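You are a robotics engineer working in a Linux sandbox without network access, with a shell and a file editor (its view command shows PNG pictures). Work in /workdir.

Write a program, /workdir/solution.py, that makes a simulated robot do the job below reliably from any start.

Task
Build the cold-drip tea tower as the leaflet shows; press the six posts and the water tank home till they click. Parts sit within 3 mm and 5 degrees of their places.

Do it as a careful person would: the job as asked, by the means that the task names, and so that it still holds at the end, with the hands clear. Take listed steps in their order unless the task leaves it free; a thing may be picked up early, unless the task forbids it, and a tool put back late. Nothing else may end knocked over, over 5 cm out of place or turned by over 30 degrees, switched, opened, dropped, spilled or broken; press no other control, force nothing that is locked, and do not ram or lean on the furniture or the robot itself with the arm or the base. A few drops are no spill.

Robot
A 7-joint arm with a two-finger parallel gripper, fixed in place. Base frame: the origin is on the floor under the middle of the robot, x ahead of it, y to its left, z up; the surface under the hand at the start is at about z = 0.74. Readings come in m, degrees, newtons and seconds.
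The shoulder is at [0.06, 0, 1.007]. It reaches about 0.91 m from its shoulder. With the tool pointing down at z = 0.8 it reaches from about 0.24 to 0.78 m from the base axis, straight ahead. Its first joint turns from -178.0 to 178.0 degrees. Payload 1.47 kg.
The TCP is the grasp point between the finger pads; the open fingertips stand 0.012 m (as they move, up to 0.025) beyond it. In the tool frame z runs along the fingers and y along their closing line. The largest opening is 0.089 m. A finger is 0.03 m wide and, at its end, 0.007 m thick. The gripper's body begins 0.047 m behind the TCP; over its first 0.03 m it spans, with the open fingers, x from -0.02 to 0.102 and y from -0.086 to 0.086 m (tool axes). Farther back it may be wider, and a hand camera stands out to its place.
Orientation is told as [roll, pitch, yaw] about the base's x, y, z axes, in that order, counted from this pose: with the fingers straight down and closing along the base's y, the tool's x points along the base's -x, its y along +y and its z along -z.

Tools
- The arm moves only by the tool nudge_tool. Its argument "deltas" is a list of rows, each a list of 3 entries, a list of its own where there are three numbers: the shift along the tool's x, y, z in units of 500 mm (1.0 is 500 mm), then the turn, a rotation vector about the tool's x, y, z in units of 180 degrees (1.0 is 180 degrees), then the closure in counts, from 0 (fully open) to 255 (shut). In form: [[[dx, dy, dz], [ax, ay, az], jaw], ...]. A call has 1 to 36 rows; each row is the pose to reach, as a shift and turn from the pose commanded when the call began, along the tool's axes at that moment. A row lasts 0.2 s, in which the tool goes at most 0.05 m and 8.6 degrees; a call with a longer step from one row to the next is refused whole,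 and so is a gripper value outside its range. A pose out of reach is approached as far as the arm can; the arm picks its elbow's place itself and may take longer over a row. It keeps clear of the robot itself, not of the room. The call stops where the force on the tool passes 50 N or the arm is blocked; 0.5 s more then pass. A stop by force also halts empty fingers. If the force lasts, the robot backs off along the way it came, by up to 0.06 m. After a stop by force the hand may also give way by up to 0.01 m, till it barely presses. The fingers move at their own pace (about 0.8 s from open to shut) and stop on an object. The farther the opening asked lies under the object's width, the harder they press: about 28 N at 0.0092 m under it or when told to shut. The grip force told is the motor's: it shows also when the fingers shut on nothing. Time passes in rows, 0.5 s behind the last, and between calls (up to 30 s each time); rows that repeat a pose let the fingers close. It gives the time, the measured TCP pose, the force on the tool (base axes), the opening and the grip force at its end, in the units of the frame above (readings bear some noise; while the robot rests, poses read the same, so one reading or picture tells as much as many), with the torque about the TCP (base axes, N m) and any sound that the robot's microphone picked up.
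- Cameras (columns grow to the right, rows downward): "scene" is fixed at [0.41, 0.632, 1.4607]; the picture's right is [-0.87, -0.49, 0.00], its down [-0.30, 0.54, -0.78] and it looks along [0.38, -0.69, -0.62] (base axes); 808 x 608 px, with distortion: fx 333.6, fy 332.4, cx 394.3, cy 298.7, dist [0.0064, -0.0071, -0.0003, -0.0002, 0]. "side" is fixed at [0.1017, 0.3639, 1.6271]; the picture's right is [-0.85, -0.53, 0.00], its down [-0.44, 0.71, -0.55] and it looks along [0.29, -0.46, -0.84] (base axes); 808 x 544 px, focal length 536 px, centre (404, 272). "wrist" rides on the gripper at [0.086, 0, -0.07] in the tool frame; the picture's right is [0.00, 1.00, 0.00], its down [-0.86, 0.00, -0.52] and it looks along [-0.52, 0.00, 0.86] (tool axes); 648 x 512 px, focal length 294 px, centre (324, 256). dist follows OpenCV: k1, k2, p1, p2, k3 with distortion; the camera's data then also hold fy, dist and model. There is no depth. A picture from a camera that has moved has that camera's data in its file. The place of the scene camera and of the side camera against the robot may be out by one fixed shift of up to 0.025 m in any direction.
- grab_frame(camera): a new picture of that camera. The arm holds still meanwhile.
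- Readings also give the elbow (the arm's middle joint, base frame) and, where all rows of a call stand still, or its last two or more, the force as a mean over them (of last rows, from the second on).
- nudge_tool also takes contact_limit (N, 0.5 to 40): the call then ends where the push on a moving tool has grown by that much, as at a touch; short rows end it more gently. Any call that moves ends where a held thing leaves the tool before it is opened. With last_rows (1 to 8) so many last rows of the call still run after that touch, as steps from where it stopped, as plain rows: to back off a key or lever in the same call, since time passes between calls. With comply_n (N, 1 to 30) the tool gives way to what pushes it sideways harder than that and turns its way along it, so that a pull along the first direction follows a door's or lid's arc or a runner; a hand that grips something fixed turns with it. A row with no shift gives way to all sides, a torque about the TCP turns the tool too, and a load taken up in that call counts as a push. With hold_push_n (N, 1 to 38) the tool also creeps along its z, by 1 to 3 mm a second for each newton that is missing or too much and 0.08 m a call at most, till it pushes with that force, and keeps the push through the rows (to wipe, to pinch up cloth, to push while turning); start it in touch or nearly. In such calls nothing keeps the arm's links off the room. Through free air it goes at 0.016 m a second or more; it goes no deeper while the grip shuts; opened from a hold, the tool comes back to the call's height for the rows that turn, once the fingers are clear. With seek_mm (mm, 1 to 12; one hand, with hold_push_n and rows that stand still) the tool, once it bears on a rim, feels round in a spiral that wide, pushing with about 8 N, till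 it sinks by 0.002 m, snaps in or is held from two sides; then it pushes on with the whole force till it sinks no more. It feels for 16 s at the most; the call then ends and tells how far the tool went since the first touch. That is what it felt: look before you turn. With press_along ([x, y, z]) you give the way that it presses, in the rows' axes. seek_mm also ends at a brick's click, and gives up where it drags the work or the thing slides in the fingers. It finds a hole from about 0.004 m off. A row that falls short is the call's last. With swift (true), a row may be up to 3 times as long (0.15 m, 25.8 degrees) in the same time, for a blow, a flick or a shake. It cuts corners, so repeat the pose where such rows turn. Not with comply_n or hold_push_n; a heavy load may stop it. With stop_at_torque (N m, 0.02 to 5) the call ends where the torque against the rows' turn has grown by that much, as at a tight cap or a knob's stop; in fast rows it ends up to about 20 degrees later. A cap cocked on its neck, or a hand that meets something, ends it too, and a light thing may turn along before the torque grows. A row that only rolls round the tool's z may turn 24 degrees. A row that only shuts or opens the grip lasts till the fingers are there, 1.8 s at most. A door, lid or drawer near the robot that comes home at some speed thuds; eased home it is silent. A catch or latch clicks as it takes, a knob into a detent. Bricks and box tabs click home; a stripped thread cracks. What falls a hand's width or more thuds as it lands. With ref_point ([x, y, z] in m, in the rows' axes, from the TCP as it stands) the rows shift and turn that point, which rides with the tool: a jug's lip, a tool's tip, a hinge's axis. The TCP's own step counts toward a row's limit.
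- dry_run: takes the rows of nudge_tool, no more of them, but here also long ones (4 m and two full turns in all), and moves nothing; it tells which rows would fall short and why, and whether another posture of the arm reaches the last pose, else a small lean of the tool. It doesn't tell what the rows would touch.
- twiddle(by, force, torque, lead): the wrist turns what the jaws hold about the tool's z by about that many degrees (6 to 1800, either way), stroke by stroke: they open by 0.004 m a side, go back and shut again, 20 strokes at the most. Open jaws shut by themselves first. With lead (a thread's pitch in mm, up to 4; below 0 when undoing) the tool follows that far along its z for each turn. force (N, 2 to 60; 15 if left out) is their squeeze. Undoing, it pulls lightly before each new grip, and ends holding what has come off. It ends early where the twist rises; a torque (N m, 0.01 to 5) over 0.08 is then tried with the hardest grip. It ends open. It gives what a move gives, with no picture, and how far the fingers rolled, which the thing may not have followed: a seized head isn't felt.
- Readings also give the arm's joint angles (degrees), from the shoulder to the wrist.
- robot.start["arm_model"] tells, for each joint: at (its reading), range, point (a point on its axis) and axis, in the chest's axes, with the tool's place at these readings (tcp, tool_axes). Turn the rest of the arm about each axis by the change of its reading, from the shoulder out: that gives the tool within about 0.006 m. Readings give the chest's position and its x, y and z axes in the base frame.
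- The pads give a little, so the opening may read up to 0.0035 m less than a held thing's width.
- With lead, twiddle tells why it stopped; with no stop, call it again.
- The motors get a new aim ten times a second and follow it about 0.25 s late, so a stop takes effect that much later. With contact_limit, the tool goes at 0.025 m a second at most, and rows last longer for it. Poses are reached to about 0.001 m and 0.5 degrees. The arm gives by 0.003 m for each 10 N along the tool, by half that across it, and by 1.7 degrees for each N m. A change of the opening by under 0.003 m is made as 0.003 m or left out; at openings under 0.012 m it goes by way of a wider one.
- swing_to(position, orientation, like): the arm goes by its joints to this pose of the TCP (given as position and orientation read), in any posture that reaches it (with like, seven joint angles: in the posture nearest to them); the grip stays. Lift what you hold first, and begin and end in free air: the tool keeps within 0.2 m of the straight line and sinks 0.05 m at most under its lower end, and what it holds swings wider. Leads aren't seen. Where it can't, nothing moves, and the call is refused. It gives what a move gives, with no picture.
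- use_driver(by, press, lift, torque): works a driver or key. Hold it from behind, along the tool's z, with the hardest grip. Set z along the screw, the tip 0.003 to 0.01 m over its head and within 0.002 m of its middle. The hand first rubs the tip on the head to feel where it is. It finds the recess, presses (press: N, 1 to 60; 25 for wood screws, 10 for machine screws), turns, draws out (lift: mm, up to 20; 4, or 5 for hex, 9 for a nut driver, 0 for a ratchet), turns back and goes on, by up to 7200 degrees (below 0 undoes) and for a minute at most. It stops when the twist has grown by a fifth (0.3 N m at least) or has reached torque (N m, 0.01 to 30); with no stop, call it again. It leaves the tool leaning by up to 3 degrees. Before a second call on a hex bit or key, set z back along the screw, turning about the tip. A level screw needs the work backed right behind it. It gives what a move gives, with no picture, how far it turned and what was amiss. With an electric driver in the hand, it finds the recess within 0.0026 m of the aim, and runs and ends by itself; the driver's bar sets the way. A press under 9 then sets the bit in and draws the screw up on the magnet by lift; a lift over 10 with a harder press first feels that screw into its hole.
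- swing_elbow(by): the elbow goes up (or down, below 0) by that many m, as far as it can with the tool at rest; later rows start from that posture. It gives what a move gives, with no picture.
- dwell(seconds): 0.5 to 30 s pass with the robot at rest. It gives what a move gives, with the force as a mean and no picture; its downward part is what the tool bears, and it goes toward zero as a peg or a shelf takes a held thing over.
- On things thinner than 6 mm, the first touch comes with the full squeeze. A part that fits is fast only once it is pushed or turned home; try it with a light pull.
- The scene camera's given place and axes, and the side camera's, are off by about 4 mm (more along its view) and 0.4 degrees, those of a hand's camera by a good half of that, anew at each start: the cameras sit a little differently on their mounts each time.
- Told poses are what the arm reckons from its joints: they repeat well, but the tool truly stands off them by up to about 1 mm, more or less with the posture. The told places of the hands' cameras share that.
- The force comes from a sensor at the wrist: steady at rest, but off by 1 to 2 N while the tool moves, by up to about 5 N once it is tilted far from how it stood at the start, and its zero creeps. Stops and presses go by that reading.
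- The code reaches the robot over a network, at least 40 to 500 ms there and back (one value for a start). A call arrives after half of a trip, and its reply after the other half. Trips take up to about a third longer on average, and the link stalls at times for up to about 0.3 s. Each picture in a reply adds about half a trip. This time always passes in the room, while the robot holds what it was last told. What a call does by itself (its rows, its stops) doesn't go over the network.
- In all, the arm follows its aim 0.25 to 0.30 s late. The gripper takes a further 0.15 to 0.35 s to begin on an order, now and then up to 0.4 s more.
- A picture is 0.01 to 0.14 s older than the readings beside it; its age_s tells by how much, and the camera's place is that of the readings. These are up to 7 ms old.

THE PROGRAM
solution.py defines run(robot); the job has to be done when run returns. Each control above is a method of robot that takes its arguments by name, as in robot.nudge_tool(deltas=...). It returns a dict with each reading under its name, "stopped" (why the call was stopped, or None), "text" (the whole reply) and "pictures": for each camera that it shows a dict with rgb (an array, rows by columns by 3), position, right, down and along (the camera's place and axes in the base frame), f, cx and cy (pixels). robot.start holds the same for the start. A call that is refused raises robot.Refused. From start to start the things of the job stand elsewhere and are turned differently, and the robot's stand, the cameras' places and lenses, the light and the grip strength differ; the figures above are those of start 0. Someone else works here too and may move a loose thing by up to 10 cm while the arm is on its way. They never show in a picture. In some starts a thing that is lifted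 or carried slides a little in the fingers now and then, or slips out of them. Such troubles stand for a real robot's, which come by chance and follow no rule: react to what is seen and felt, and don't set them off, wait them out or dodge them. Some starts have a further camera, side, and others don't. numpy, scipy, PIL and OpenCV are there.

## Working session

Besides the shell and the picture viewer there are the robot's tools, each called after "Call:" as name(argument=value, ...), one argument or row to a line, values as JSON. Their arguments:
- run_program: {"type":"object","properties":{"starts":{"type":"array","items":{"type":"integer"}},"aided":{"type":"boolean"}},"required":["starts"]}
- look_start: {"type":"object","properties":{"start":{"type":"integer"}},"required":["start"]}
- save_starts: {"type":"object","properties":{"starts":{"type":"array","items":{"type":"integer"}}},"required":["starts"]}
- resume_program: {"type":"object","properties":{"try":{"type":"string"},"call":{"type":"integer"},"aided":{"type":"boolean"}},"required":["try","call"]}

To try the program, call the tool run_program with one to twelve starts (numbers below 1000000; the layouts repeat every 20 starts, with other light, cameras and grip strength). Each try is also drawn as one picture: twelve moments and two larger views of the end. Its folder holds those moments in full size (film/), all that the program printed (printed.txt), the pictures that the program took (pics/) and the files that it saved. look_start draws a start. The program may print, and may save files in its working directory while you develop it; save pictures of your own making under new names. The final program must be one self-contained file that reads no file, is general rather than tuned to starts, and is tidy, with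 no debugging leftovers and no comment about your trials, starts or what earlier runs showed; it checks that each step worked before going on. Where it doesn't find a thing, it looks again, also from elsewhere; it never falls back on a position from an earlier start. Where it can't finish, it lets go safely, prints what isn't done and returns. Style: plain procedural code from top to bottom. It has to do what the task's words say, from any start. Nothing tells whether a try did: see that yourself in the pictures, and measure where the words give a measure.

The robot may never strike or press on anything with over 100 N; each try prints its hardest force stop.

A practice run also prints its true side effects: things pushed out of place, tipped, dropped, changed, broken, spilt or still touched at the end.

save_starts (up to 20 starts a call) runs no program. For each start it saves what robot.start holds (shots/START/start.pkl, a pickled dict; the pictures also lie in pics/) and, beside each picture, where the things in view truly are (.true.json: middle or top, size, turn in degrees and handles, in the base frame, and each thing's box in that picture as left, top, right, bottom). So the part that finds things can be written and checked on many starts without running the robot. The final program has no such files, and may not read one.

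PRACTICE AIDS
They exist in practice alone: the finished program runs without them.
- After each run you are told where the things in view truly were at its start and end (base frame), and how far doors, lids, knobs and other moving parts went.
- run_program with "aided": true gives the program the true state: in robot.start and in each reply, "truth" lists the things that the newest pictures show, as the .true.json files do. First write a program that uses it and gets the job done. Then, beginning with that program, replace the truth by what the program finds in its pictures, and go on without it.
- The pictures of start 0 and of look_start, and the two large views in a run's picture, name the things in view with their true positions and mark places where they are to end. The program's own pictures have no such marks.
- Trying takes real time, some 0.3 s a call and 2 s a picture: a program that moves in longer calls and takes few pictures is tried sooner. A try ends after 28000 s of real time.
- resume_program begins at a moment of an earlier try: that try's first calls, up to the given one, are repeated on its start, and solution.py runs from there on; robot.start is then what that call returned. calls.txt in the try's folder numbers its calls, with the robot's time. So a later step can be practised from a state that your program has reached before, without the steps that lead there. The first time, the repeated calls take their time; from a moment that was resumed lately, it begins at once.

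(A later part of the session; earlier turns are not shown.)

View /workdir/v/a.png

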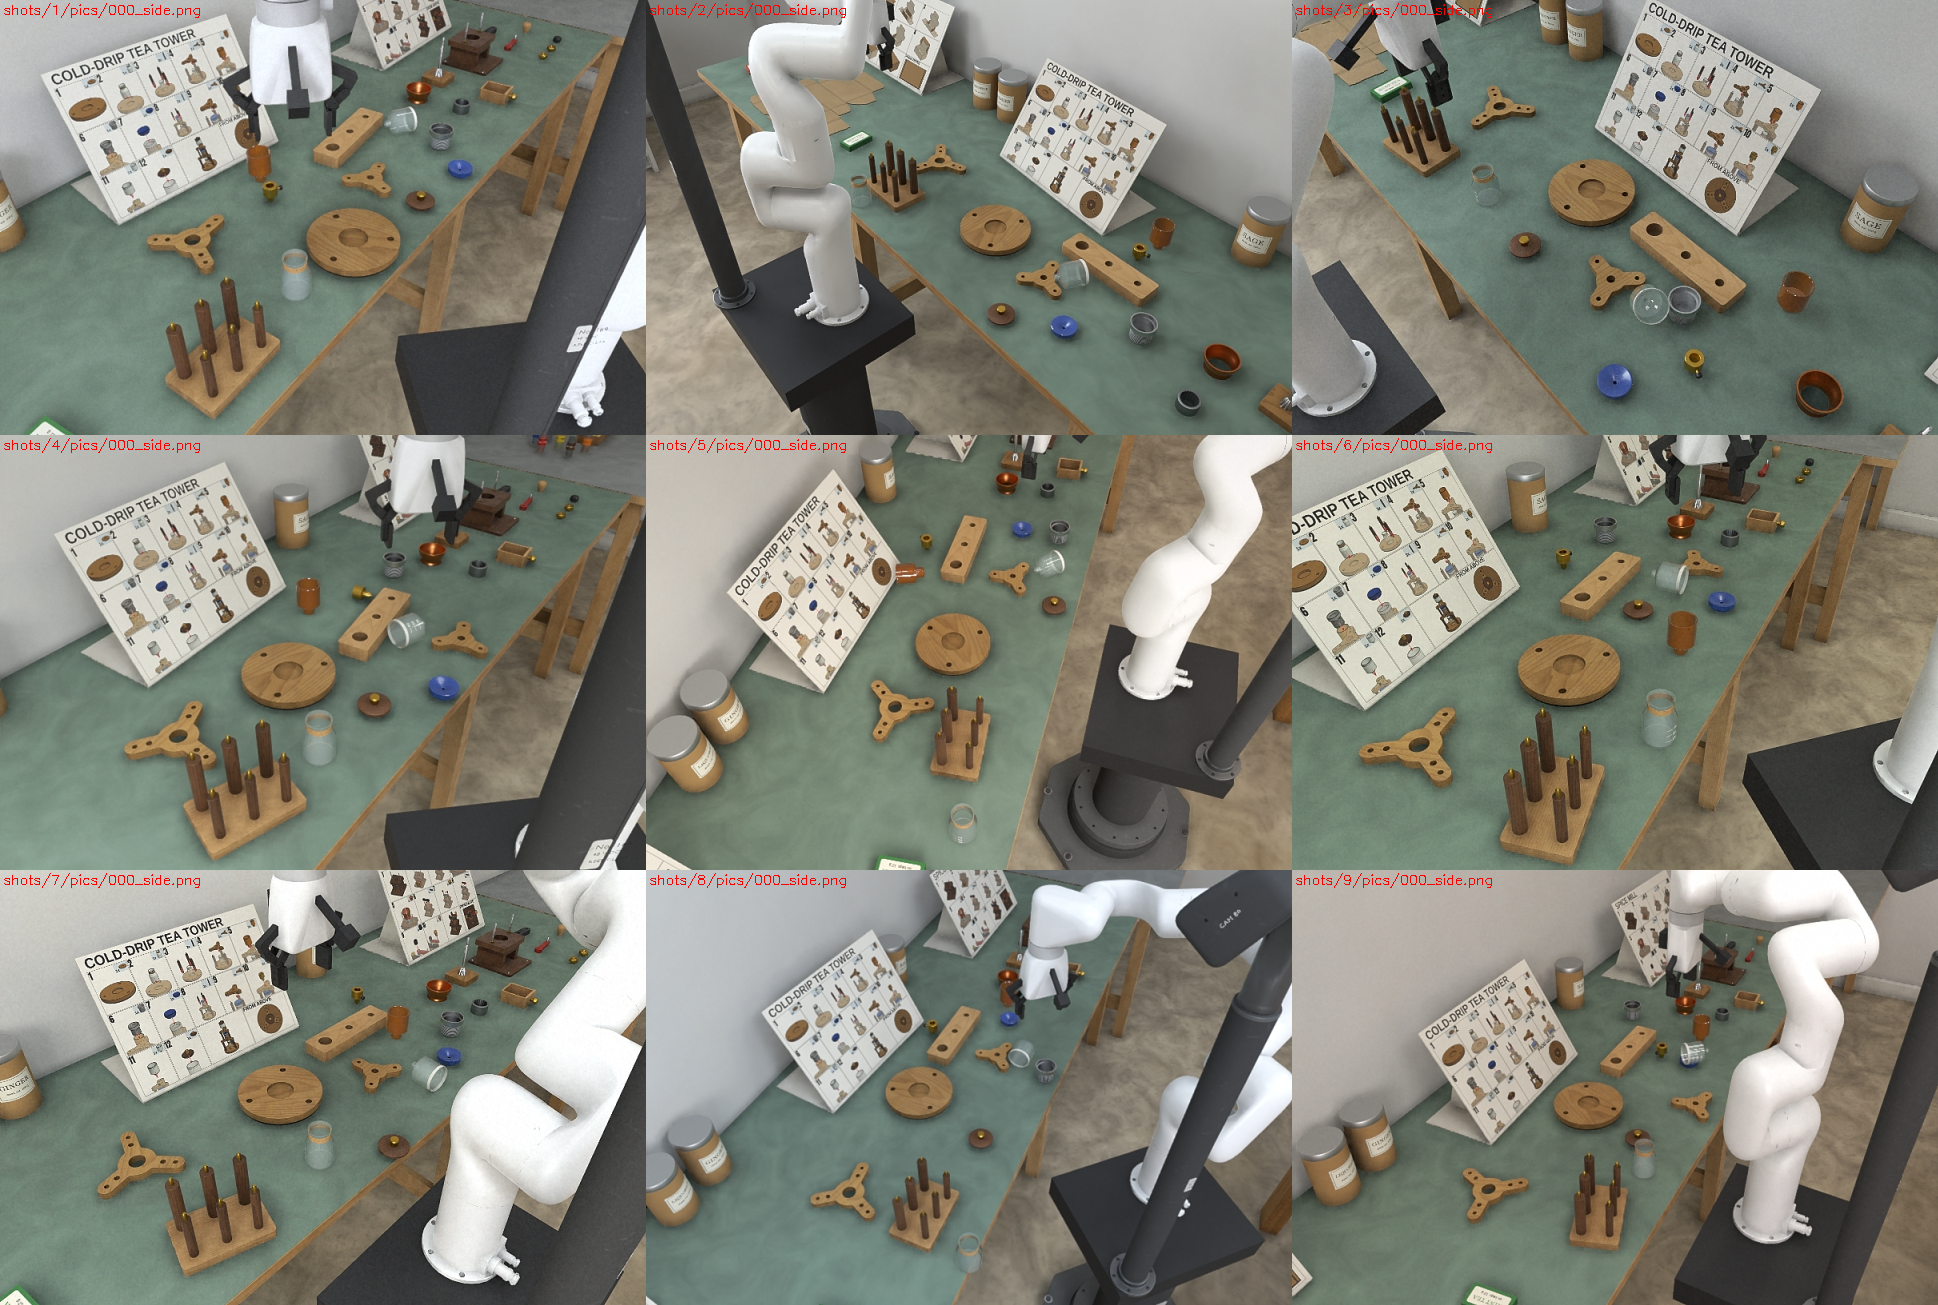

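View /workdir/v/b.png

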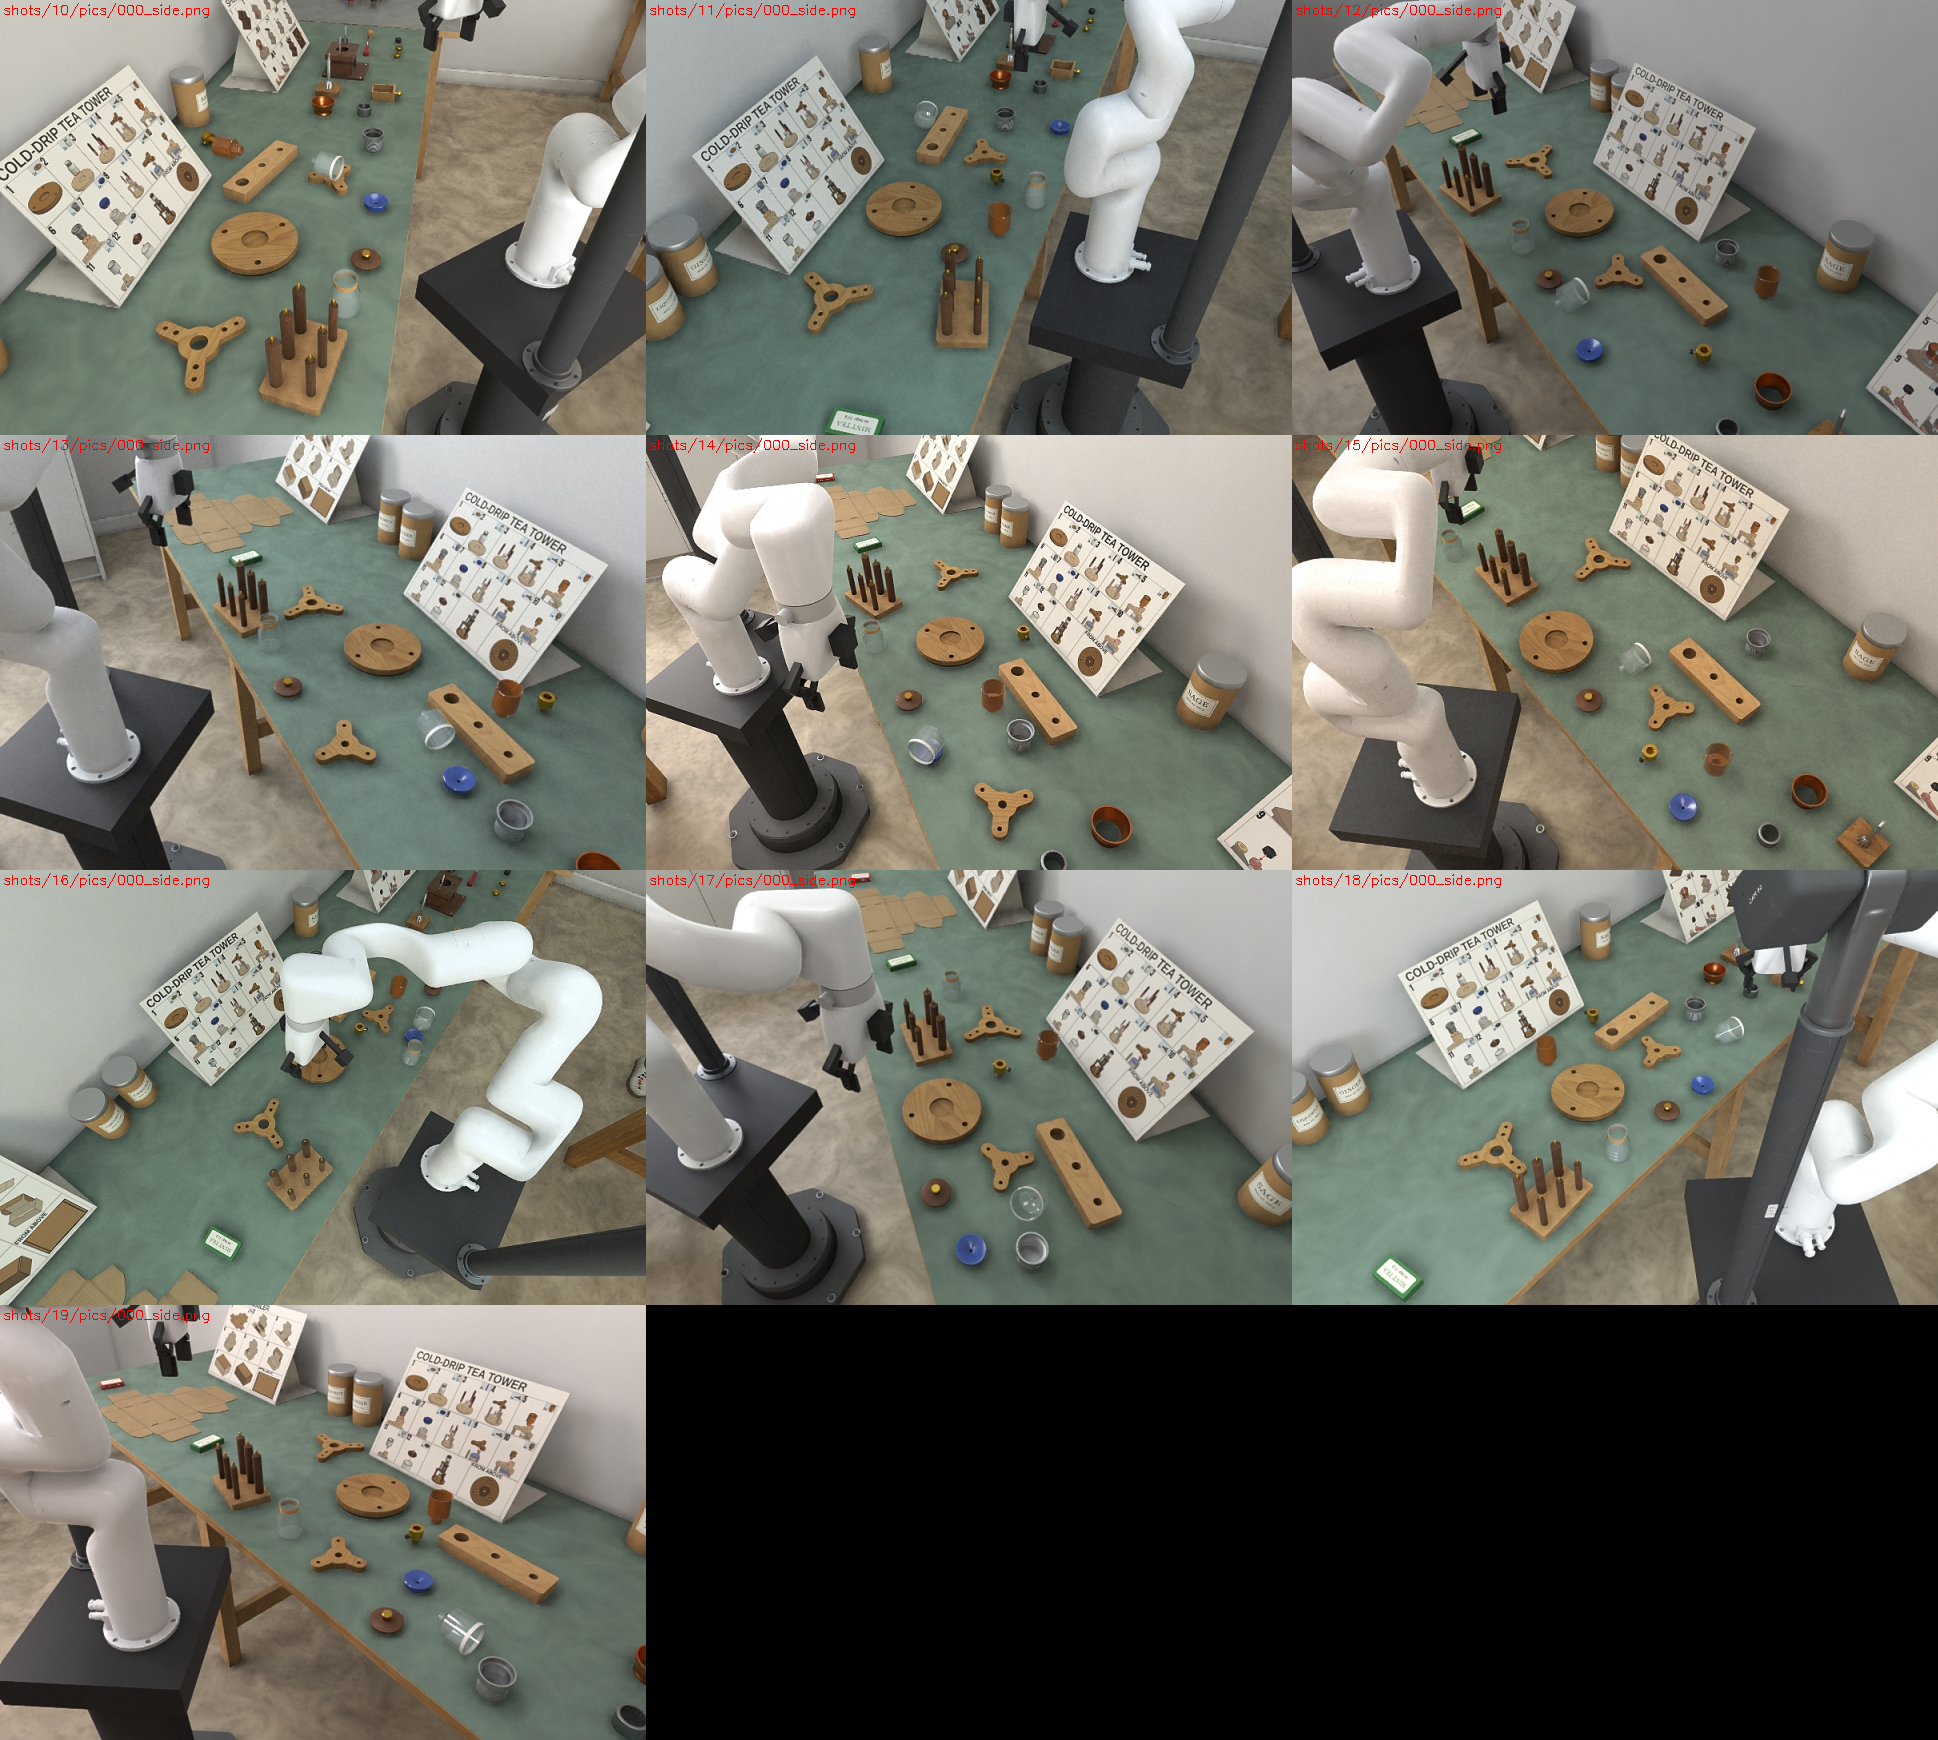

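View /workdir/runs/002_start1/pics/000_side.png

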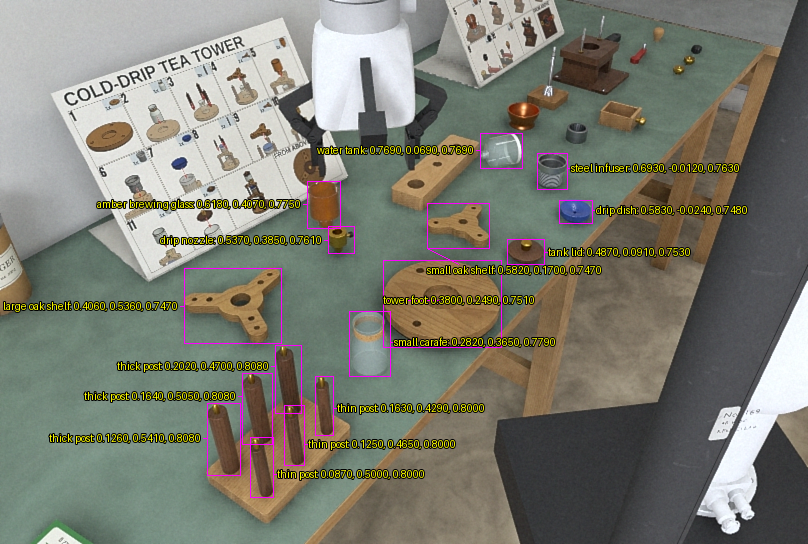

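```bash
cd /workdir; cat > tab.py <<'E'
import json,glob,numpy as np,collections
T={}
for i in range(20):
    th=[]
    for c in ('scene','side','wrist'):
        for t in json.load(open(f'shots/{i}/pics/000_{c}.true.json'))['things']:
            if not any(u['name']==t['name'] and u['centre']==t['centre'] for u in th): th.append(t)
    T[i]=th
names=[]
for th in T.values():
    for t in th:
        if t['name'] not in names: names.append(t['name'])
for n in names:
    print(n)
    for i,th in T.items():
        ts=[t for t in th if t['name']==n]
        if not ts: print('  ',i,'--');continue
        t=ts[0]; c=t['centre']
        if 'post' in n and i>3 : 
            print('  ',i,[ (t['centre'][:2]) for t in ts], t['yaw']); continue
        print('  ',i,c,'r %.2f az %.0f'%(np.hypot(c[0]-.06,c[1]),np.degrees(np.arctan2(c[1],c[0]-.06))),t['size'] if i<2 else '',t['yaw'],t['tilt'],t['foot_top_z'] if t['tilt'] or i<1 else '',{k:v for k,v in t.items() if k not in('name','centre','size','yaw','tilt','foot_top_z','box')} or '')
E
python3 tab.py
```

```text
tower foot
   0 [0.421, -0.123, 0.751] r 0.38 az -19 [0.172, 0.172, 0.022] 174.0 0 [0.74, 0.762] 
   1 [0.38, 0.249, 0.751] r 0.41 az 38 [0.172, 0.172, 0.022] 49.0 0  
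   2 [0.472, -0.045, 0.751] r 0.41 az -6  8.0 0  
   3 [0.612, 0.033, 0.751] r 0.55 az 3  95.0 0  
   4 [0.477, 0.331, 0.751] r 0.53 az 38  -51.0 0  
   5 [0.5, 0.046, 0.751] r 0.44 az 6  131.0 0  
   6 [0.417, 0.422, 0.751] r 0.55 az 50  -53.0 0  
   7 [0.525, -0.044, 0.751] r 0.47 az -5  -136.0 0  
   8 [0.515, 0.422, 0.751] r 0.62 az 43  -144.0 0  
   9 [0.554, -0.142, 0.751] r 0.51 az -16  -24.0 0  
   10 [0.403, 0.441, 0.751] r 0.56 az 52  68.0 0  
   11 [0.522, 0.003, 0.751] r 0.46 az 0  -173.0 0  
   12 [0.523, -0.07, 0.751] r 0.47 az -9  -164.0 0  
   13 [0.473, 0.449, 0.751] r 0.61 az 47  141.0 0  
   14 [0.484, 0.273, 0.751] r 0.50 az 33  -36.0 0  
   15 [0.226, 0.36, 0.751] r 0.40 az 65  147.0 0  
   16 [0.526, -0.093, 0.751] r 0.48 az -11  -83.0 0  
   17 [0.461, 0.28, 0.751] r 0.49 az 35  134.0 0  
   18 [0.414, 0.418, 0.751] r 0.55 az 50  59.0 0  
   19 [0.465, 0.421, 0.751] r 0.58 az 46  -49.0 0  
small carafe
   0 [0.271, -0.059, 0.779] r 0.22 az -16 [0.053, 0.053, 0.078] 133.0 0 [0.74, 0.818] 
   1 [0.282, 0.365, 0.779] r 0.43 az 59 [0.053, 0.053, 0.078] 160.0 0  
   2 [0.287, 0.271, 0.779] r 0.35 az 50  88.0 0  
   3 [0.454, 0.168, 0.779] r 0.43 az 23  -86.0 0  
   4 [0.287, 0.297, 0.779] r 0.37 az 53  111.0 0  
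   5 [0.343, 0.461, 0.779] r 0.54 az 58  -177.0 0  
   6 [0.234, 0.328, 0.779] r 0.37 az 62  -58.0 0  
   7 [0.346, 0.024, 0.779] r 0.29 az 5  141.0 0  
   8 [0.038, 0.463, 0.779] r 0.46 az 93  -5.0 0  
   9 [0.335, -0.008, 0.779] r 0.28 az -2  -44.0 0  
   10 [0.174, 0.38, 0.779] r 0.40 az 73  -25.0 0  
   11 [0.248, -0.132, 0.779] r 0.23 az -35  39.0 0  
   12 [0.348, -0.091, 0.779] r 0.30 az -18  162.0 0  
   13 [0.223, 0.395, 0.779] r 0.43 az 68  20.0 0  
   14 [0.308, 0.196, 0.779] r 0.32 az 38  124.0 0  
   15 [-0.093, 0.618, 0.779] r 0.64 az 104  107.0 0  
   16 [0.294, -0.25, 0.779] r 0.34 az -47  175.0 0  
   17 [0.29, 0.667, 0.779] r 0.71 az 71  -176.0 0  
   18 [0.238, 0.357, 0.779] r 0.40 az 63  -104.0 0  
   19 [0.285, 0.275, 0.779] r 0.36 az 51  -150.0 0  
large oak shelf
   0 [0.541, 0.152, 0.747] r 0.50 az 18 [0.149, 0.133, 0.015] 16.0 0 [0.74, 0.755] 
   1 [0.406, 0.536, 0.747] r 0.64 az 57 [0.149, 0.133, 0.015] 112.0 0  
   2 [0.555, 0.258, 0.747] r 0.56 az 28  -161.0 0  
   3 [0.641, 0.371, 0.747] r 0.69 az 33  -141.0 0  
   4 [0.33, 0.508, 0.747] r 0.58 az 62  133.0 0  
   5 [0.565, 0.266, 0.747] r 0.57 az 28  -5.0 0  
   6 [0.321, 0.663, 0.747] r 0.71 az 69  -127.0 0  
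   7 [0.552, 0.248, 0.747] r 0.55 az 27  133.0 0  
   8 [0.26, 0.649, 0.747] r 0.68 az 73  113.0 0  
   9 [0.591, 0.223, 0.747] r 0.58 az 23  14.0 0  
   10 [0.247, 0.638, 0.747] r 0.66 az 74  -58.0 0  
   11 [0.535, 0.283, 0.747] r 0.55 az 31  124.0 0  
   12 [0.524, 0.204, 0.747] r 0.51 az 24  60.0 0  
   13 [0.254, 0.591, 0.747] r 0.62 az 72  28.0 0  
   14 [0.386, 0.573, 0.747] r 0.66 az 60  -64.0 0  
   15 [0.279, 0.62, 0.747] r 0.66 az 71  146.0 0  
   16 [0.535, 0.154, 0.747] r 0.50 az 18  -168.0 0  
   17 [0.437, 0.601, 0.747] r 0.71 az 58  32.0 0  
   18 [0.243, 0.634, 0.747] r 0.66 az 74  18.0 0  
   19 [0.355, 0.684, 0.747] r 0.74 az 67  34.0 0  
amber brewing glass
   0 [0.599, -0.298, 0.775] r 0.62 az -29 [0.052, 0.052, 0.07] -60.0 0 [0.74, 0.81] 
   1 [0.618, 0.407, 0.775] r 0.69 az 36 [0.052, 0.052, 0.07] 47.0 0  
   2 [0.739, -0.332, 0.775] r 0.76 az -26  64.0 0  
   3 [0.695, -0.392, 0.775] r 0.75 az -32  -21.0 0  
   4 [0.698, 0.27, 0.775] r 0.69 az 23  85.0 0  
   5 [0.671, -0.129, 0.767] r 0.62 az -12  126.0 85 [0.727, 0.806] 
   6 [0.423, 0.219, 0.775] r 0.42 az 31  102.0 0  
   7 [0.497, -0.391, 0.775] r 0.59 az -42  -81.0 0  
   8 [0.788, 0.055, 0.775] r 0.73 az 4  -134.0 0  
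   9 [0.43, -0.582, 0.775] r 0.69 az -58  59.0 0  
   10 [0.74, 0.342, 0.765] r 0.76 az 27  -55.0 90 [0.735, 0.796] 
   11 [0.296, -0.004, 0.775] r 0.24 az -1  53.0 0  
   12 [0.712, -0.53, 0.775] r 0.84 az -39  -176.0 0  
   13 [0.743, 0.332, 0.775] r 0.76 az 26  119.0 0  
   14 [0.65, 0.106, 0.775] r 0.60 az 10  -21.0 0  
   15 [0.601, 0.085, 0.775] r 0.55 az 9  -141.0 0  
   16 [0.45, -0.446, 0.775] r 0.59 az -49  175.0 0  
   17 [0.612, 0.545, 0.775] r 0.78 az 45  -158.0 0  
   18 [0.53, 0.516, 0.775] r 0.70 az 48  -28.0 0  
   19 [0.607, 0.338, 0.775] r 0.64 az 32  -66.0 0  
steel infuser
   0 [0.354, -0.485, 0.763] r 0.57 az -59 [0.054, 0.054, 0.047] 58.0 0 [0.74, 0.787] 
   1 [0.693, -0.012, 0.763] r 0.63 az -1 [0.054, 0.054, 0.047] -101.0 0  
   2 [0.482, -0.475, 0.763] r 0.64 az -48  -135.0 0  
   3 [0.547, -0.281, 0.763] r 0.56 az -30  -90.0 0  
   4 [0.833, 0.051, 0.763] r 0.77 az 4  -70.0 0  
   5 [0.345, -0.393, 0.763] r 0.49 az -54  -70.0 0  
   6 [0.875, 0.228, 0.763] r 0.85 az 16  44.0 0  
   7 [0.414, -0.493, 0.763] r 0.61 az -54  177.0 0  
   8 [0.46, 0.089, 0.763] r 0.41 az 13  -94.0 0  
   9 [0.665, -0.601, 0.763] r 0.85 az -45  -179.0 0  
   10 [0.577, 0.014, 0.763] r 0.52 az 2  -53.0 0  
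   11 [0.408, -0.408, 0.763] r 0.54 az -50  82.0 0  
   12 [0.715, -0.402, 0.763] r 0.77 az -32  156.0 0  
   13 [0.766, 0.065, 0.763] r 0.71 az 5  145.0 0  
   14 [0.73, 0.035, 0.763] r 0.67 az 3  -45.0 0  
   15 [0.689, 0.401, 0.763] r 0.75 az 33  -87.0 0  
   16 [0.748, -0.41, 0.763] r 0.80 az -31  -66.0 0  
   17 [0.746, 0.064, 0.763] r 0.69 az 5  -13.0 0  
   18 [0.687, 0.127, 0.763] r 0.64 az 11  -65.0 0  
   19 [0.632, -0.102, 0.763] r 0.58 az -10  -171.0 0  
drip dish
   0 [0.442, -0.498, 0.748] r 0.63 az -53 [0.054, 0.054, 0.017] 6.0 0 [0.74, 0.757] 
   1 [0.583, -0.024, 0.748] r 0.52 az -3 [0.054, 0.054, 0.017] -51.0 0  
   2 [0.376, -0.361, 0.748] r 0.48 az -49  89.0 0  
   3 [0.377, -0.299, 0.748] r 0.44 az -43  80.0 0  
   4 [0.406, 0.059, 0.748] r 0.35 az 10  -109.0 0  
   5 [0.446, -0.393, 0.748] r 0.55 az -46  10.0 0  
   6 [0.537, 0.086, 0.748] r 0.48 az 10  105.0 0  
   7 [0.354, -0.398, 0.748] r 0.49 az -54  -91.0 0  
   8 [0.711, 0.083, 0.748] r 0.66 az 7  -30.0 0  
   9 [0.41, -0.447, 0.748] r 0.57 az -52  -34.0 0  
   10 [0.378, 0.155, 0.748] r 0.35 az 26  -67.0 0  
   11 [0.262, -0.444, 0.748] r 0.49 az -66  -100.0 0  
   12 [0.312, -0.442, 0.748] r 0.51 az -60  -126.0 0  
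   13 [0.679, 0.134, 0.748] r 0.63 az 12  -80.0 0  
   14 [0.566, -0.05, 0.748] r 0.51 az -6  -46.0 0  
   15 [0.541, -0.008, 0.748] r 0.48 az -1  -40.0 0  
   16 [0.32, -0.324, 0.748] r 0.42 az -51  88.0 0  
   17 [0.65, 0.029, 0.748] r 0.59 az 3  -91.0 0  
   18 [0.424, 0.144, 0.748] r 0.39 az 22  -45.0 0  
   19 [0.544, 0.125, 0.748] r 0.50 az 14  136.0 0  
small oak shelf
   0 [0.397, -0.311, 0.747] r 0.46 az -43 [0.109, 0.098, 0.015] 137.0 0 [0.74, 0.755] 
   1 [0.582, 0.17, 0.747] r 0.55 az 18 [0.109, 0.098, 0.015] -125.0 0  
   2 [0.441, -0.248, 0.747] r 0.45 az -33  167.0 0  
   3 [0.501, -0.141, 0.747] r 0.46 az -18  -9.0 0  
   4 [0.533, -0.026, 0.747] r 0.47 az -3  125.0 0  
   5 [0.436, -0.205, 0.747] r 0.43 az -29  -82.0 0  
   6 [0.678, 0.07, 0.747] r 0.62 az 6  135.0 0  
   7 [0.446, -0.236, 0.747] r 0.45 az -31  -90.0 0  
   8 [0.565, 0.179, 0.747] r 0.54 az 20  90.0 0  
   9 [0.332, -0.269, 0.747] r 0.38 az -45  -75.0 0  
   10 [0.517, 0.189, 0.747] r 0.49 az 22  -40.0 0  
   11 [0.406, -0.262, 0.747] r 0.43 az -37  87.0 0  
   12 [0.469, -0.301, 0.747] r 0.51 az -36  86.0 0  
   13 [0.464, 0.141, 0.747] r 0.43 az 19  138.0 0  
   14 [0.74, -0.124, 0.747] r 0.69 az -10  -169.0 0  
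   15 [0.486, 0.223, 0.747] r 0.48 az 28  34.0 0  
   16 [0.443, -0.343, 0.747] r 0.51 az -42  169.0 0  
   17 [0.647, 0.223, 0.747] r 0.63 az 21  -49.0 0  
   18 [0.536, 0.248, 0.747] r 0.54 az 28  59.0 0  
   19 [0.402, 0.184, 0.747] r 0.39 az 28  -118.0 0  
drip nozzle
   0 [0.232, -0.515, 0.761] r 0.54 az -72 [0.03, 0.042, 0.042] 136.0 0 [0.74, 0.782] 
   1 [0.537, 0.385, 0.761] r 0.61 az 39 [0.03, 0.042, 0.042] 21.0 0  
   2 [0.662, -0.335, 0.761] r 0.69 az -29  14.0 0  
   3 [0.482, -0.367, 0.761] r 0.56 az -41  -27.0 0  
   4 [0.737, 0.141, 0.753] r 0.69 az 12  146.0 90 [0.73, 0.775] 
   5 [0.675, -0.254, 0.761] r 0.67 az -22  54.0 0  
   6 [0.774, 0.348, 0.761] r 0.79 az 26  39.0 0  
   7 [0.662, -0.441, 0.761] r 0.75 az -36  -99.0 0  
   8 [0.741, 0.318, 0.761] r 0.75 az 25  145.0 0  
   9 [0.491, -0.433, 0.761] r 0.61 az -45  167.0 0  
   10 [0.823, 0.363, 0.753] r 0.84 az 25  109.0 90 [0.73, 0.775] 
   11 [0.349, -0.161, 0.761] r 0.33 az -29  -120.0 0  
   12 [0.48, -0.583, 0.761] r 0.72 az -54  -139.0 0  
   13 [0.823, 0.368, 0.761] r 0.85 az 26  136.0 0  
   14 [0.658, 0.342, 0.761] r 0.69 az 30  44.0 0  
   15 [0.463, 0.087, 0.761] r 0.41 az 12  -44.0 0  
   16 [0.467, -0.244, 0.761] r 0.47 az -31  -59.0 0  
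   17 [0.537, 0.44, 0.761] r 0.65 az 43  100.0 0  
   18 [0.675, 0.404, 0.761] r 0.74 az 33  141.0 0  
   19 [0.545, 0.25, 0.761] r 0.55 az 27  -57.0 0  
tank lid
   0 [0.271, -0.224, 0.753] r 0.31 az -47 [0.059, 0.059, 0.027] 180.0 0 [0.74, 0.767] 
   1 [0.487, 0.091, 0.753] r 0.44 az 12 [0.059, 0.059, 0.027] 1.0 0  
   2 [0.302, -0.251, 0.753] r 0.35 az -46  -165.0 0  
   3 [0.434, 0.014, 0.753] r 0.37 az 2  -153.0 0  
   4 [0.382, 0.19, 0.753] r 0.37 az 31  79.0 0  
   5 [0.303, -0.144, 0.753] r 0.28 az -31  -80.0 0  
   6 [0.56, 0.252, 0.753] r 0.56 az 27  -123.0 0  
   7 [0.267, -0.091, 0.753] r 0.23 az -24  -111.0 0  
   8 [0.32, 0.327, 0.753] r 0.42 az 52  42.0 0  
   9 [0.393, -0.093, 0.753] r 0.35 az -16  176.0 0  
   10 [0.246, 0.28, 0.753] r 0.34 az 56  -174.0 0  
   11 [0.364, 0.094, 0.753] r 0.32 az 17  42.0 0  
   12 [0.345, -0.224, 0.753] r 0.36 az -38  12.0 0  
   13 [0.315, 0.268, 0.753] r 0.37 az 46  178.0 0  
   14 [0.469, 0.058, 0.753] r 0.41 az 8  28.0 0  
   15 [0.323, 0.212, 0.753] r 0.34 az 39  -165.0 0  
   16 [0.359, -0.536, 0.753] r 0.61 az -61  -40.0 0  
   17 [0.542, 0.101, 0.753] r 0.49 az 12  72.0 0  
   18 [0.349, 0.237, 0.753] r 0.37 az 39  58.0 0  
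   19 [0.48, 0.024, 0.753] r 0.42 az 3  -168.0 0  
thick post
   0 [0.333, 0.197, 0.808] r 0.34 az 36 [0.021, 0.021, 0.122] -82.0 0 [0.747, 0.869] 
   1 [0.126, 0.541, 0.808] r 0.55 az 83 [0.021, 0.021, 0.122] -43.0 0  
   2 [0.405, 0.302, 0.808] r 0.46 az 41  -90.0 0  
   3 [0.446, 0.437, 0.808] r 0.58 az 49  -83.0 0  
   4 [[0.198, 0.473], [0.221, 0.427], [0.245, 0.381]] -63.0
   5 [[0.425, 0.343], [0.43, 0.291], [0.435, 0.24]] -84.0
   6 [[0.119, 0.556], [0.163, 0.529], [0.207, 0.502]] -32.0
   7 [[0.388, 0.284], [0.373, 0.235], [0.358, 0.185]] -107.0
   8 [[0.152, 0.57], [0.189, 0.534], [0.226, 0.498]] -44.0
   9 [[0.363, 0.214], [0.381, 0.165], [0.399, 0.116]] -70.0
   10 [[0.098, 0.558], [0.13, 0.517], [0.163, 0.477]] -51.0
   11 [[0.302, 0.296], [0.318, 0.247], [0.333, 0.197]] -72.0
   12 [[0.346, 0.22], [0.355, 0.169], [0.364, 0.117]] -80.0
   13 [[0.093, 0.534], [0.135, 0.504], [0.177, 0.473]] -36.0
   14 [[0.175, 0.414], [0.222, 0.392], [0.27, 0.37]] -25.0
   15 [[0.047, 0.599], [0.084, 0.563], [0.121, 0.526]] -44.0
   16 [[0.401, 0.279], [0.391, 0.228], [0.381, 0.177]] -101.0
   17 [[0.299, 0.521], [0.337, 0.485], [0.374, 0.449]] -44.0
   18 [[0.102, 0.551], [0.141, 0.517], [0.18, 0.482]] -41.0
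   19 [[0.144, 0.496], [0.171, 0.452], [0.198, 0.408]] -59.0
thin post
   0 [0.277, 0.19, 0.8] r 0.29 az 41 [0.015, 0.015, 0.106] -82.0 0 [0.747, 0.853] 
   1 [0.087, 0.5, 0.8] r 0.50 az 87 [0.015, 0.015, 0.106] -43.0 0  
   2 [0.349, 0.302, 0.8] r 0.42 az 46  -90.0 0  
   3 [0.39, 0.43, 0.8] r 0.54 az 52  -83.0 0  
   4 [[0.148, 0.448], [0.172, 0.401], [0.195, 0.355]] -63.0
   5 [[0.369, 0.337], [0.374, 0.286], [0.38, 0.234]] -84.0
   6 [[0.089, 0.509], [0.134, 0.481], [0.178, 0.454]] -32.0
   7 [[0.335, 0.301], [0.32, 0.251], [0.304, 0.201]] -107.0
   8 [[0.113, 0.53], [0.15, 0.494], [0.187, 0.458]] -44.0
   9 [[0.31, 0.195], [0.328, 0.146], [0.346, 0.097]] -70.0
   10 [[0.054, 0.523], [0.087, 0.483], [0.119, 0.442]] -51.0
   11 [[0.249, 0.279], [0.264, 0.23], [0.28, 0.18]] -72.0
   12 [[0.291, 0.21], [0.3, 0.159], [0.309, 0.108]] -80.0
   13 [[0.06, 0.489], [0.102, 0.459], [0.144, 0.428]] -36.0
   14 [[0.152, 0.363], [0.199, 0.341], [0.246, 0.319]] -25.0
   15 [[0.008, 0.559], [0.045, 0.523], [0.082, 0.486]] -44.0
   16 [[0.346, 0.29], [0.336, 0.239], [0.326, 0.188]] -101.0
   17 [[0.26, 0.48], [0.298, 0.445], [0.336, 0.409]] -44.0
   18 [[0.065, 0.509], [0.104, 0.475], [0.143, 0.44]] -41.0
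   19 [[0.096, 0.467], [0.123, 0.423], [0.15, 0.378]] -59.0
water tank
   0 [0.267, -0.371, 0.769] r 0.42 az -61 [0.058, 0.058, 0.07] -26.0 90 [0.737, 0.801] 
   1 [0.769, 0.069, 0.769] r 0.71 az 6 [0.058, 0.058, 0.07] -171.0 90 [0.74, 0.798] 
   2 [0.482, -0.276, 0.768] r 0.50 az -33  64.0 90 [0.734, 0.803] 
   3 [0.506, -0.238, 0.77] r 0.51 az -28  -58.0 44 [0.717, 0.823] 
   4 [0.568, 0.08, 0.768] r 0.51 az 9  26.0 90 [0.728, 0.809] 
   5 [0.348, -0.254, 0.769] r 0.38 az -41  133.0 90 [0.74, 0.798] 
   6 [0.629, 0.166, 0.769] r 0.59 az 16  110.0 90 [0.74, 0.798] 
   7 [0.345, -0.294, 0.769] r 0.41 az -46  83.0 90 [0.74, 0.798] 
   8 [0.55, 0.113, 0.769] r 0.50 az 13  -136.0 90 [0.736, 0.802] 
   9 [0.391, -0.445, 0.786] r 0.55 az -53  -133.0 90 [0.757, 0.815] 
   10 [0.524, 0.194, 0.784] r 0.50 az 23  -4.0 90 [0.755, 0.813] 
   11 [0.614, -0.341, 0.769] r 0.65 az -32  -172.0 90 [0.74, 0.798] 
   12 [0.345, -0.311, 0.769] r 0.42 az -47  94.0 90 [0.735, 0.803] 
   13 [0.616, 0.23, 0.769] r 0.60 az 22  -149.0 90 [0.74, 0.798] 
   14 [0.566, -0.048, 0.783] r 0.51 az -5  150.0 83 [0.743, 0.823] 
   15 [0.407, 0.313, 0.769] r 0.47 az 42  144.0 90 [0.74, 0.798] 
   16 [0.322, -0.378, 0.769] r 0.46 az -55  -170.0 90 [0.736, 0.803] 
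   17 [0.714, 0.152, 0.77] r 0.67 az 13  39.0 43 [0.717, 0.823] 
   18 [0.59, 0.06, 0.769] r 0.53 az 6  -152.0 90 [0.74, 0.798] 
   19 [0.592, -0.005, 0.769] r 0.53 az -1  -136.0 90 [0.735, 0.803] 
```

```bash
cd /workdir; cat > geo.py <<'E'
import json,numpy as np,cv2,pickle
def cam(f):
    c=json.load(open(f.replace('.png','.json')))
    for k in('position','right','down','along'): c[k]=np.array(c[k])
    c['rgb']=cv2.imread(f)[...,::-1].copy()
    return c
def ray(c,u,v):
    d=c['right']*(u-c['cx'])/c['f']+c['down']*(v-c['cy'])/c.get('fy',c['f'])+c['along']
    return d/np.linalg.norm(d)
def onz(c,u,v,z):
    d=ray(c,u,v); return c['position']+d*(z-c['position'][2])/d[2]
def proj(c,P):
    q=np.asarray(P)-c['position']
    z=q@c['along']
    return np.stack([c['cx']+c['f']*(q@c['right'])/z,c['cy']+c.get('fy',c['f'])*(q@c['down'])/z],-1)
E
python3 -c "
from geo import *
c=cam('shots/0/pics/000_side.png')
print(onz(c,238,280,.74),onz(c,364,152,.74),onz(c,128,148,.95),onz(c,292,22,.95),onz(c,128,148,.98),onz(c,292,22,.98))
"
cat > base.py <<'E'
import numpy as np, cv2, pickle, json
from scipy.spatial.transform import Rotation as Rot
R0=np.diag([-1.,1.,-1.])
def RofO(o): return Rot.from_euler('xyz',o,degrees=True).as_matrix()@R0
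def OofR(R): return Rot.from_matrix(R@R0).as_euler('xyz',degrees=True).tolist()
def look_pose(campos,target,up=(0,0,1.),flip=True):
    a=np.array(target,float)-campos; a/=np.linalg.norm(a)
    r=np.cross(a,up); r/=np.linalg.norm(r)
    if flip: r=-r
    d=np.cross(a,r)
    C=np.array([[0,1,0],[-.8563,0,-.5165],[-.5165,0,.8563]])
    R=np.stack([r,d,a],1)@C
    return np.array(campos)-R@np.array([.086,0,-.07]),R
E
cat base.py > solution.py; cat >> solution.py <<'E'
def run(robot):
    print(robot.start.keys())
    for y in (-0.17,-0.06,0.05):
        for cz,tz,cx,tx in ((1.06,0.90,0.54,0.76),(0.99,0.82,0.50,0.71)):
            p,R=look_pose(np.array([cx,y,cz]),[tx,y,tz])
            try:
                r=robot.swing_to(position=p.tolist(),orientation=OofR(R))
                print(r['text'])
                r=robot.grab_frame(camera='wrist')
                print(r.keys(), r['text'])
            except robot.Refused as e: print('refused',e)
E
```

```text
[0.67390122 0.05864992 0.74      ] [ 0.66154914 -0.3619122   0.74      ] [0.89103207 0.02302707 0.95      ] [ 0.8838665  -0.43464939  0.95      ] [0.85605945 0.03812999 0.98      ] [ 0.84921136 -0.39926838  0.98      ]
```

```bash
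cd /workdir; cat base.py > solution.py; cat >> solution.py <<'E'
def run(robot):
    for y in (-0.29,-0.20,-0.11,-0.02):
        for cz,tz,cx,tx in ((1.06,0.94,0.60,0.79),(0.98,0.83,0.54,0.72)):
            p,R=look_pose(np.array([cx,y,cz]),[tx,y,tz])
            try:
                r=robot.swing_to(position=p.tolist(),orientation=OofR(R))
                print(r['text'])
                r=robot.grab_frame(camera='wrist')
                print(r.keys(), r['text'])
            except robot.Refused as e: print('refused',e)
E
python3 -c "
from base import *
for cz,tz,cx,tx in ((1.06,0.94,0.60,0.79),(0.98,0.83,0.54,0.72)):
    p,R=look_pose(np.array([cx,0,cz]),[tx,0,tz]); print(p,OofR(R))
"
```

```text
[0.70825291 0.         1.03596716] [0.0, -26.626964924500342, 0.0]
[0.64417004 0.         0.94198851] [0.0, -19.097038146812775, 0.0]
```

Call:
run_program(
  starts=[0],
  aided=true,
)

```text
start 0: the program ran to its end; ended at 14 s after 16 calls; force stops 0; side effects: none; picture: runs/003_start0/film.png
truly, at the start (base frame, m): tower foot middle [0.421, -0.123, 0.751], turned 174.0 degrees; small carafe middle [0.271, -0.059, 0.779], turned 133.0 degrees; large oak shelf middle [0.541, 0.152, 0.747], turned 16.0 degrees; amber brewing glass middle [0.599, -0.298, 0.775], turned -60.0 degrees; steel infuser middle [0.354, -0.485, 0.763], turned 58.0 degrees; drip dish middle [0.442, -0.498, 0.748], turned 6.0 degrees; small oak shelf middle [0.397, -0.311, 0.747], turned 137.0 degrees; drip nozzle middle [0.232, -0.515, 0.761], turned 136.0 degrees; tank lid middle [0.271, -0.224, 0.753], turned 180.0 degrees; thick post middle [0.333, 0.197, 0.808], turned -82.0 degrees; thick post middle [0.34, 0.146, 0.808], turned -82.0 degrees; thick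 post middle [0.347, 0.094, 0.808], turned -82.0 degrees; thin post middle [0.277, 0.19, 0.8], turned -82.0 degrees; thin post middle [0.284, 0.138, 0.8], turned -82.0 degrees; thin post middle [0.292, 0.087, 0.8], turned -82.0 degrees; water tank middle [0.267, -0.371, 0.769], turned -26.0 degrees
truly, at the end (base frame, m): tower foot middle [0.421, -0.123, 0.751], turned 174.0 degrees; small carafe middle [0.271, -0.059, 0.779], turned 133.0 degrees; large oak shelf middle [0.541, 0.152, 0.747], turned 16.0 degrees; amber brewing glass middle [0.599, -0.298, 0.775], turned -60.0 degrees; steel infuser middle [0.354, -0.485, 0.763], turned 58.0 degrees; drip dish middle [0.442, -0.498, 0.748], turned 6.0 degrees; small oak shelf middle [0.397, -0.311, 0.747], turned 137.0 degrees; drip nozzle middle [0.232, -0.515, 0.761], turned 136.0 degrees; tank lid middle [0.271, -0.224, 0.753], turned 180.0 degrees; thick post middle [0.333, 0.197, 0.808], turned -82.0 degrees; thick post middle [0.34, 0.146, 0.808], turned -82.0 degrees; thick post middle [0.347, 0.094, 0.808], turned -82.0 degrees; thin post middle [0.277, 0.19, 0.8], turned -82.0 degrees; thin post middle [0.284, 0.138, 0.8], turned -82.0 degrees; thin post middle [0.292, 0.087, 0.8], turned -82.0 degrees; water tank middle [0.267, -0.371, 0.769], turned -26.0 degrees
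ntation: [-0.1, -26.5, 0.2]
force: [-0.3, -0.1, 0.2]
moment: [0.0, -0.03, 0.0]
opening: 0.0889
finger_force: 0.1
joint angles: [8.9, 25.3, -35.9, 85.8, 31.0, 51.2, 143.7]
elbow: [0.2268, -0.0049, 1.2541]
chest position: [0.0, 0.0, 1.0071]
chest axes: [[1.0, 0.0001, 0.0], [-0.0001, 1.0, 0.0], [0.0, 0.0, 1.0]]
dict_keys(['stopped', 'text', 'taken', 'truth', 'pictures']) taken
clock: 6.6
position: [0.6442, -0.1995, 0.942]
orientation: [0.2, -19.4, 0.0]
force: [0.1, 0.0, 0.5]
moment: [0.0, 0.05, -0.01]
opening: 0.0889
finger_force: 0.1
joint angles: [20.0, 24.3, -46.6, 103.4, 35.3, 45.8, 136.8]
elbow: [0.217, 0.0169, 1.2591]
chest position: [0.0, 0.0, 1.0071]
chest axes: [[1.0, 0.0, 0.0], [0.0, 1.0, 0.0], [0.0, 0.0, 1.0]]
dict_keys(['stopped', 'text', 'taken', 'truth', 'pictures']) taken
clock: 8.2
position: [0.708, -0.1099, 1.0365]
orientation: [0.0, -26.5, 0.0]
force: [-0.2, -0.1, 0.3]
moment: [0.01, -0.01, 0.01]
opening: 0.0889
finger_force: 0.1
joint angles: [39.4, 30.1, -63.9, 92.0, 43.2, 52.8, 144.5]
elbow: [0.2189, 0.0699, 1.2491]
chest position: [0.0, 0.0, 1.0071]
chest axes: [[1.0, 0.0001, 0.0], [-0.0001, 1.0, 0.0], [0.0, 0.0, 1.0]]
dict_keys(['stopped', 'text', 'taken', 'truth', 'pictures']) taken
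clock: 9.9
position: [0.644, -0.11, 0.9417]
orientation: [-0.1, -19.5, 0.2]
force: [0.2, -0.2, 0.4]
moment: [0.03, 0.04, 0.01]
opening: 0.0889
finger_force: 0.1
joint angles: [49.9, 32.5, -71.7, 108.7, 48.9, 49.3, 136.7]
elbow: [0.2079, 0.0988, 1.2449]
chest position: [0.0, 0.0, 1.0071]
chest axes: [[1.0, 0.0, 0.0], [0.0, 1.0, 0.0], [0.0, 0.0, 1.0]]
dict_keys(['stopped', 'text', 'taken', 'truth', 'pictures']) taken
clock: 11.5
position: [0.7085, -0.0192, 1.0363]
orientation: [-0.2, -26.4, 0.2]
force: [-0.3, -0.6, 0.5]
moment: [0.08, -0.02, 0.04]
opening: 0.0889
finger_force: 0.1
joint angles: [58.1, 45.5, -85.0, 92.9, 60.3, 61.9, 145.0]
elbow: [0.2161, 0.1531, 1.2091]
chest position: [0.0, 0.0001, 1.0071]
chest axes: [[1.0, 0.0002, 0.0], [-0.0002, 1.0, 0.0], [0.0, 0.0, 1.0]]
dict_keys(['stopped', 'text', 'taken', 'truth', 'pictures']) taken
clock: 13.2
position: [0.6438, -0.0198, 0.9412]
orientation: [0.0, -19.2, 0.0]
force: [-0.3, -0.6, 0.0]
moment: [0.07, -0.05, 0.02]
opening: 0.0889
finger_force: 0.1
joint angles: [66.6, 45.2, -84.5, 109.9, 60.6, 56.9, 140.3]
elbow: [0.1919, 0.1731, 1.2099]
chest position: [0.0, 0.0, 1.0071]
chest axes: [[1.0, 0.0, 0.0], [0.0, 1.0, 0.0], [0.0, 0.0, 1.0]]
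dict_keys(['stopped', 'text', 'taken', 'truth', 'pictures']) taken
```

```bash
cd /workdir; ls runs/003_start0 runs/003_start0/pics; cat runs/003_start0/calls.txt; python3 - <<'E'
import cv2,glob,numpy as np
fs=sorted(glob.glob('runs/003_start0/pics/*wrist.png'))
ims=[cv2.imread(f)[::-1,::-1] for f in fs]
print(len(ims))
ims=ims[-8:]
cv2.imwrite('v/a.png',np.vstack([np.hstack([ims[6],ims[4],ims[2]]),np.hstack([ims[7],ims[5],ims[3]]),np.hstack([ims[0],ims[1],ims[1]])]))
E
```

```text
runs/003_start0:
calls.txt
film
film.png
pics
printed.txt
solution.py

runs/003_start0/pics:
000_scene.json
000_scene.png
000_side.json
000_side.png
000_wrist.json
000_wrist.png
002_wrist.json
002_wrist.png
004_wrist.json
004_wrist.png
007_wrist.json
007_wrist.png
009_wrist.json
009_wrist.png
011_wrist.json
011_wrist.png
013_wrist.json
013_wrist.png
016_wrist.json
016_wrist.png
018_wrist.json
018_wrist.png
1 1.8 s swing_to
2 2.0 s grab_frame
3 3.4 s swing_to
4 3.6 s grab_frame
5 5.0 s swing_to
6 5.2 s grab_frame
7 6.6 s swing_to
8 6.8 s grab_frame
9 8.2 s swing_to
10 8.4 s grab_frame
11 9.9 s swing_to
12 10.1 s grab_frame
13 11.5 s swing_to
14 11.7 s grab_frame
15 13.2 s swing_to
16 13.4 s grab_frame
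9
```

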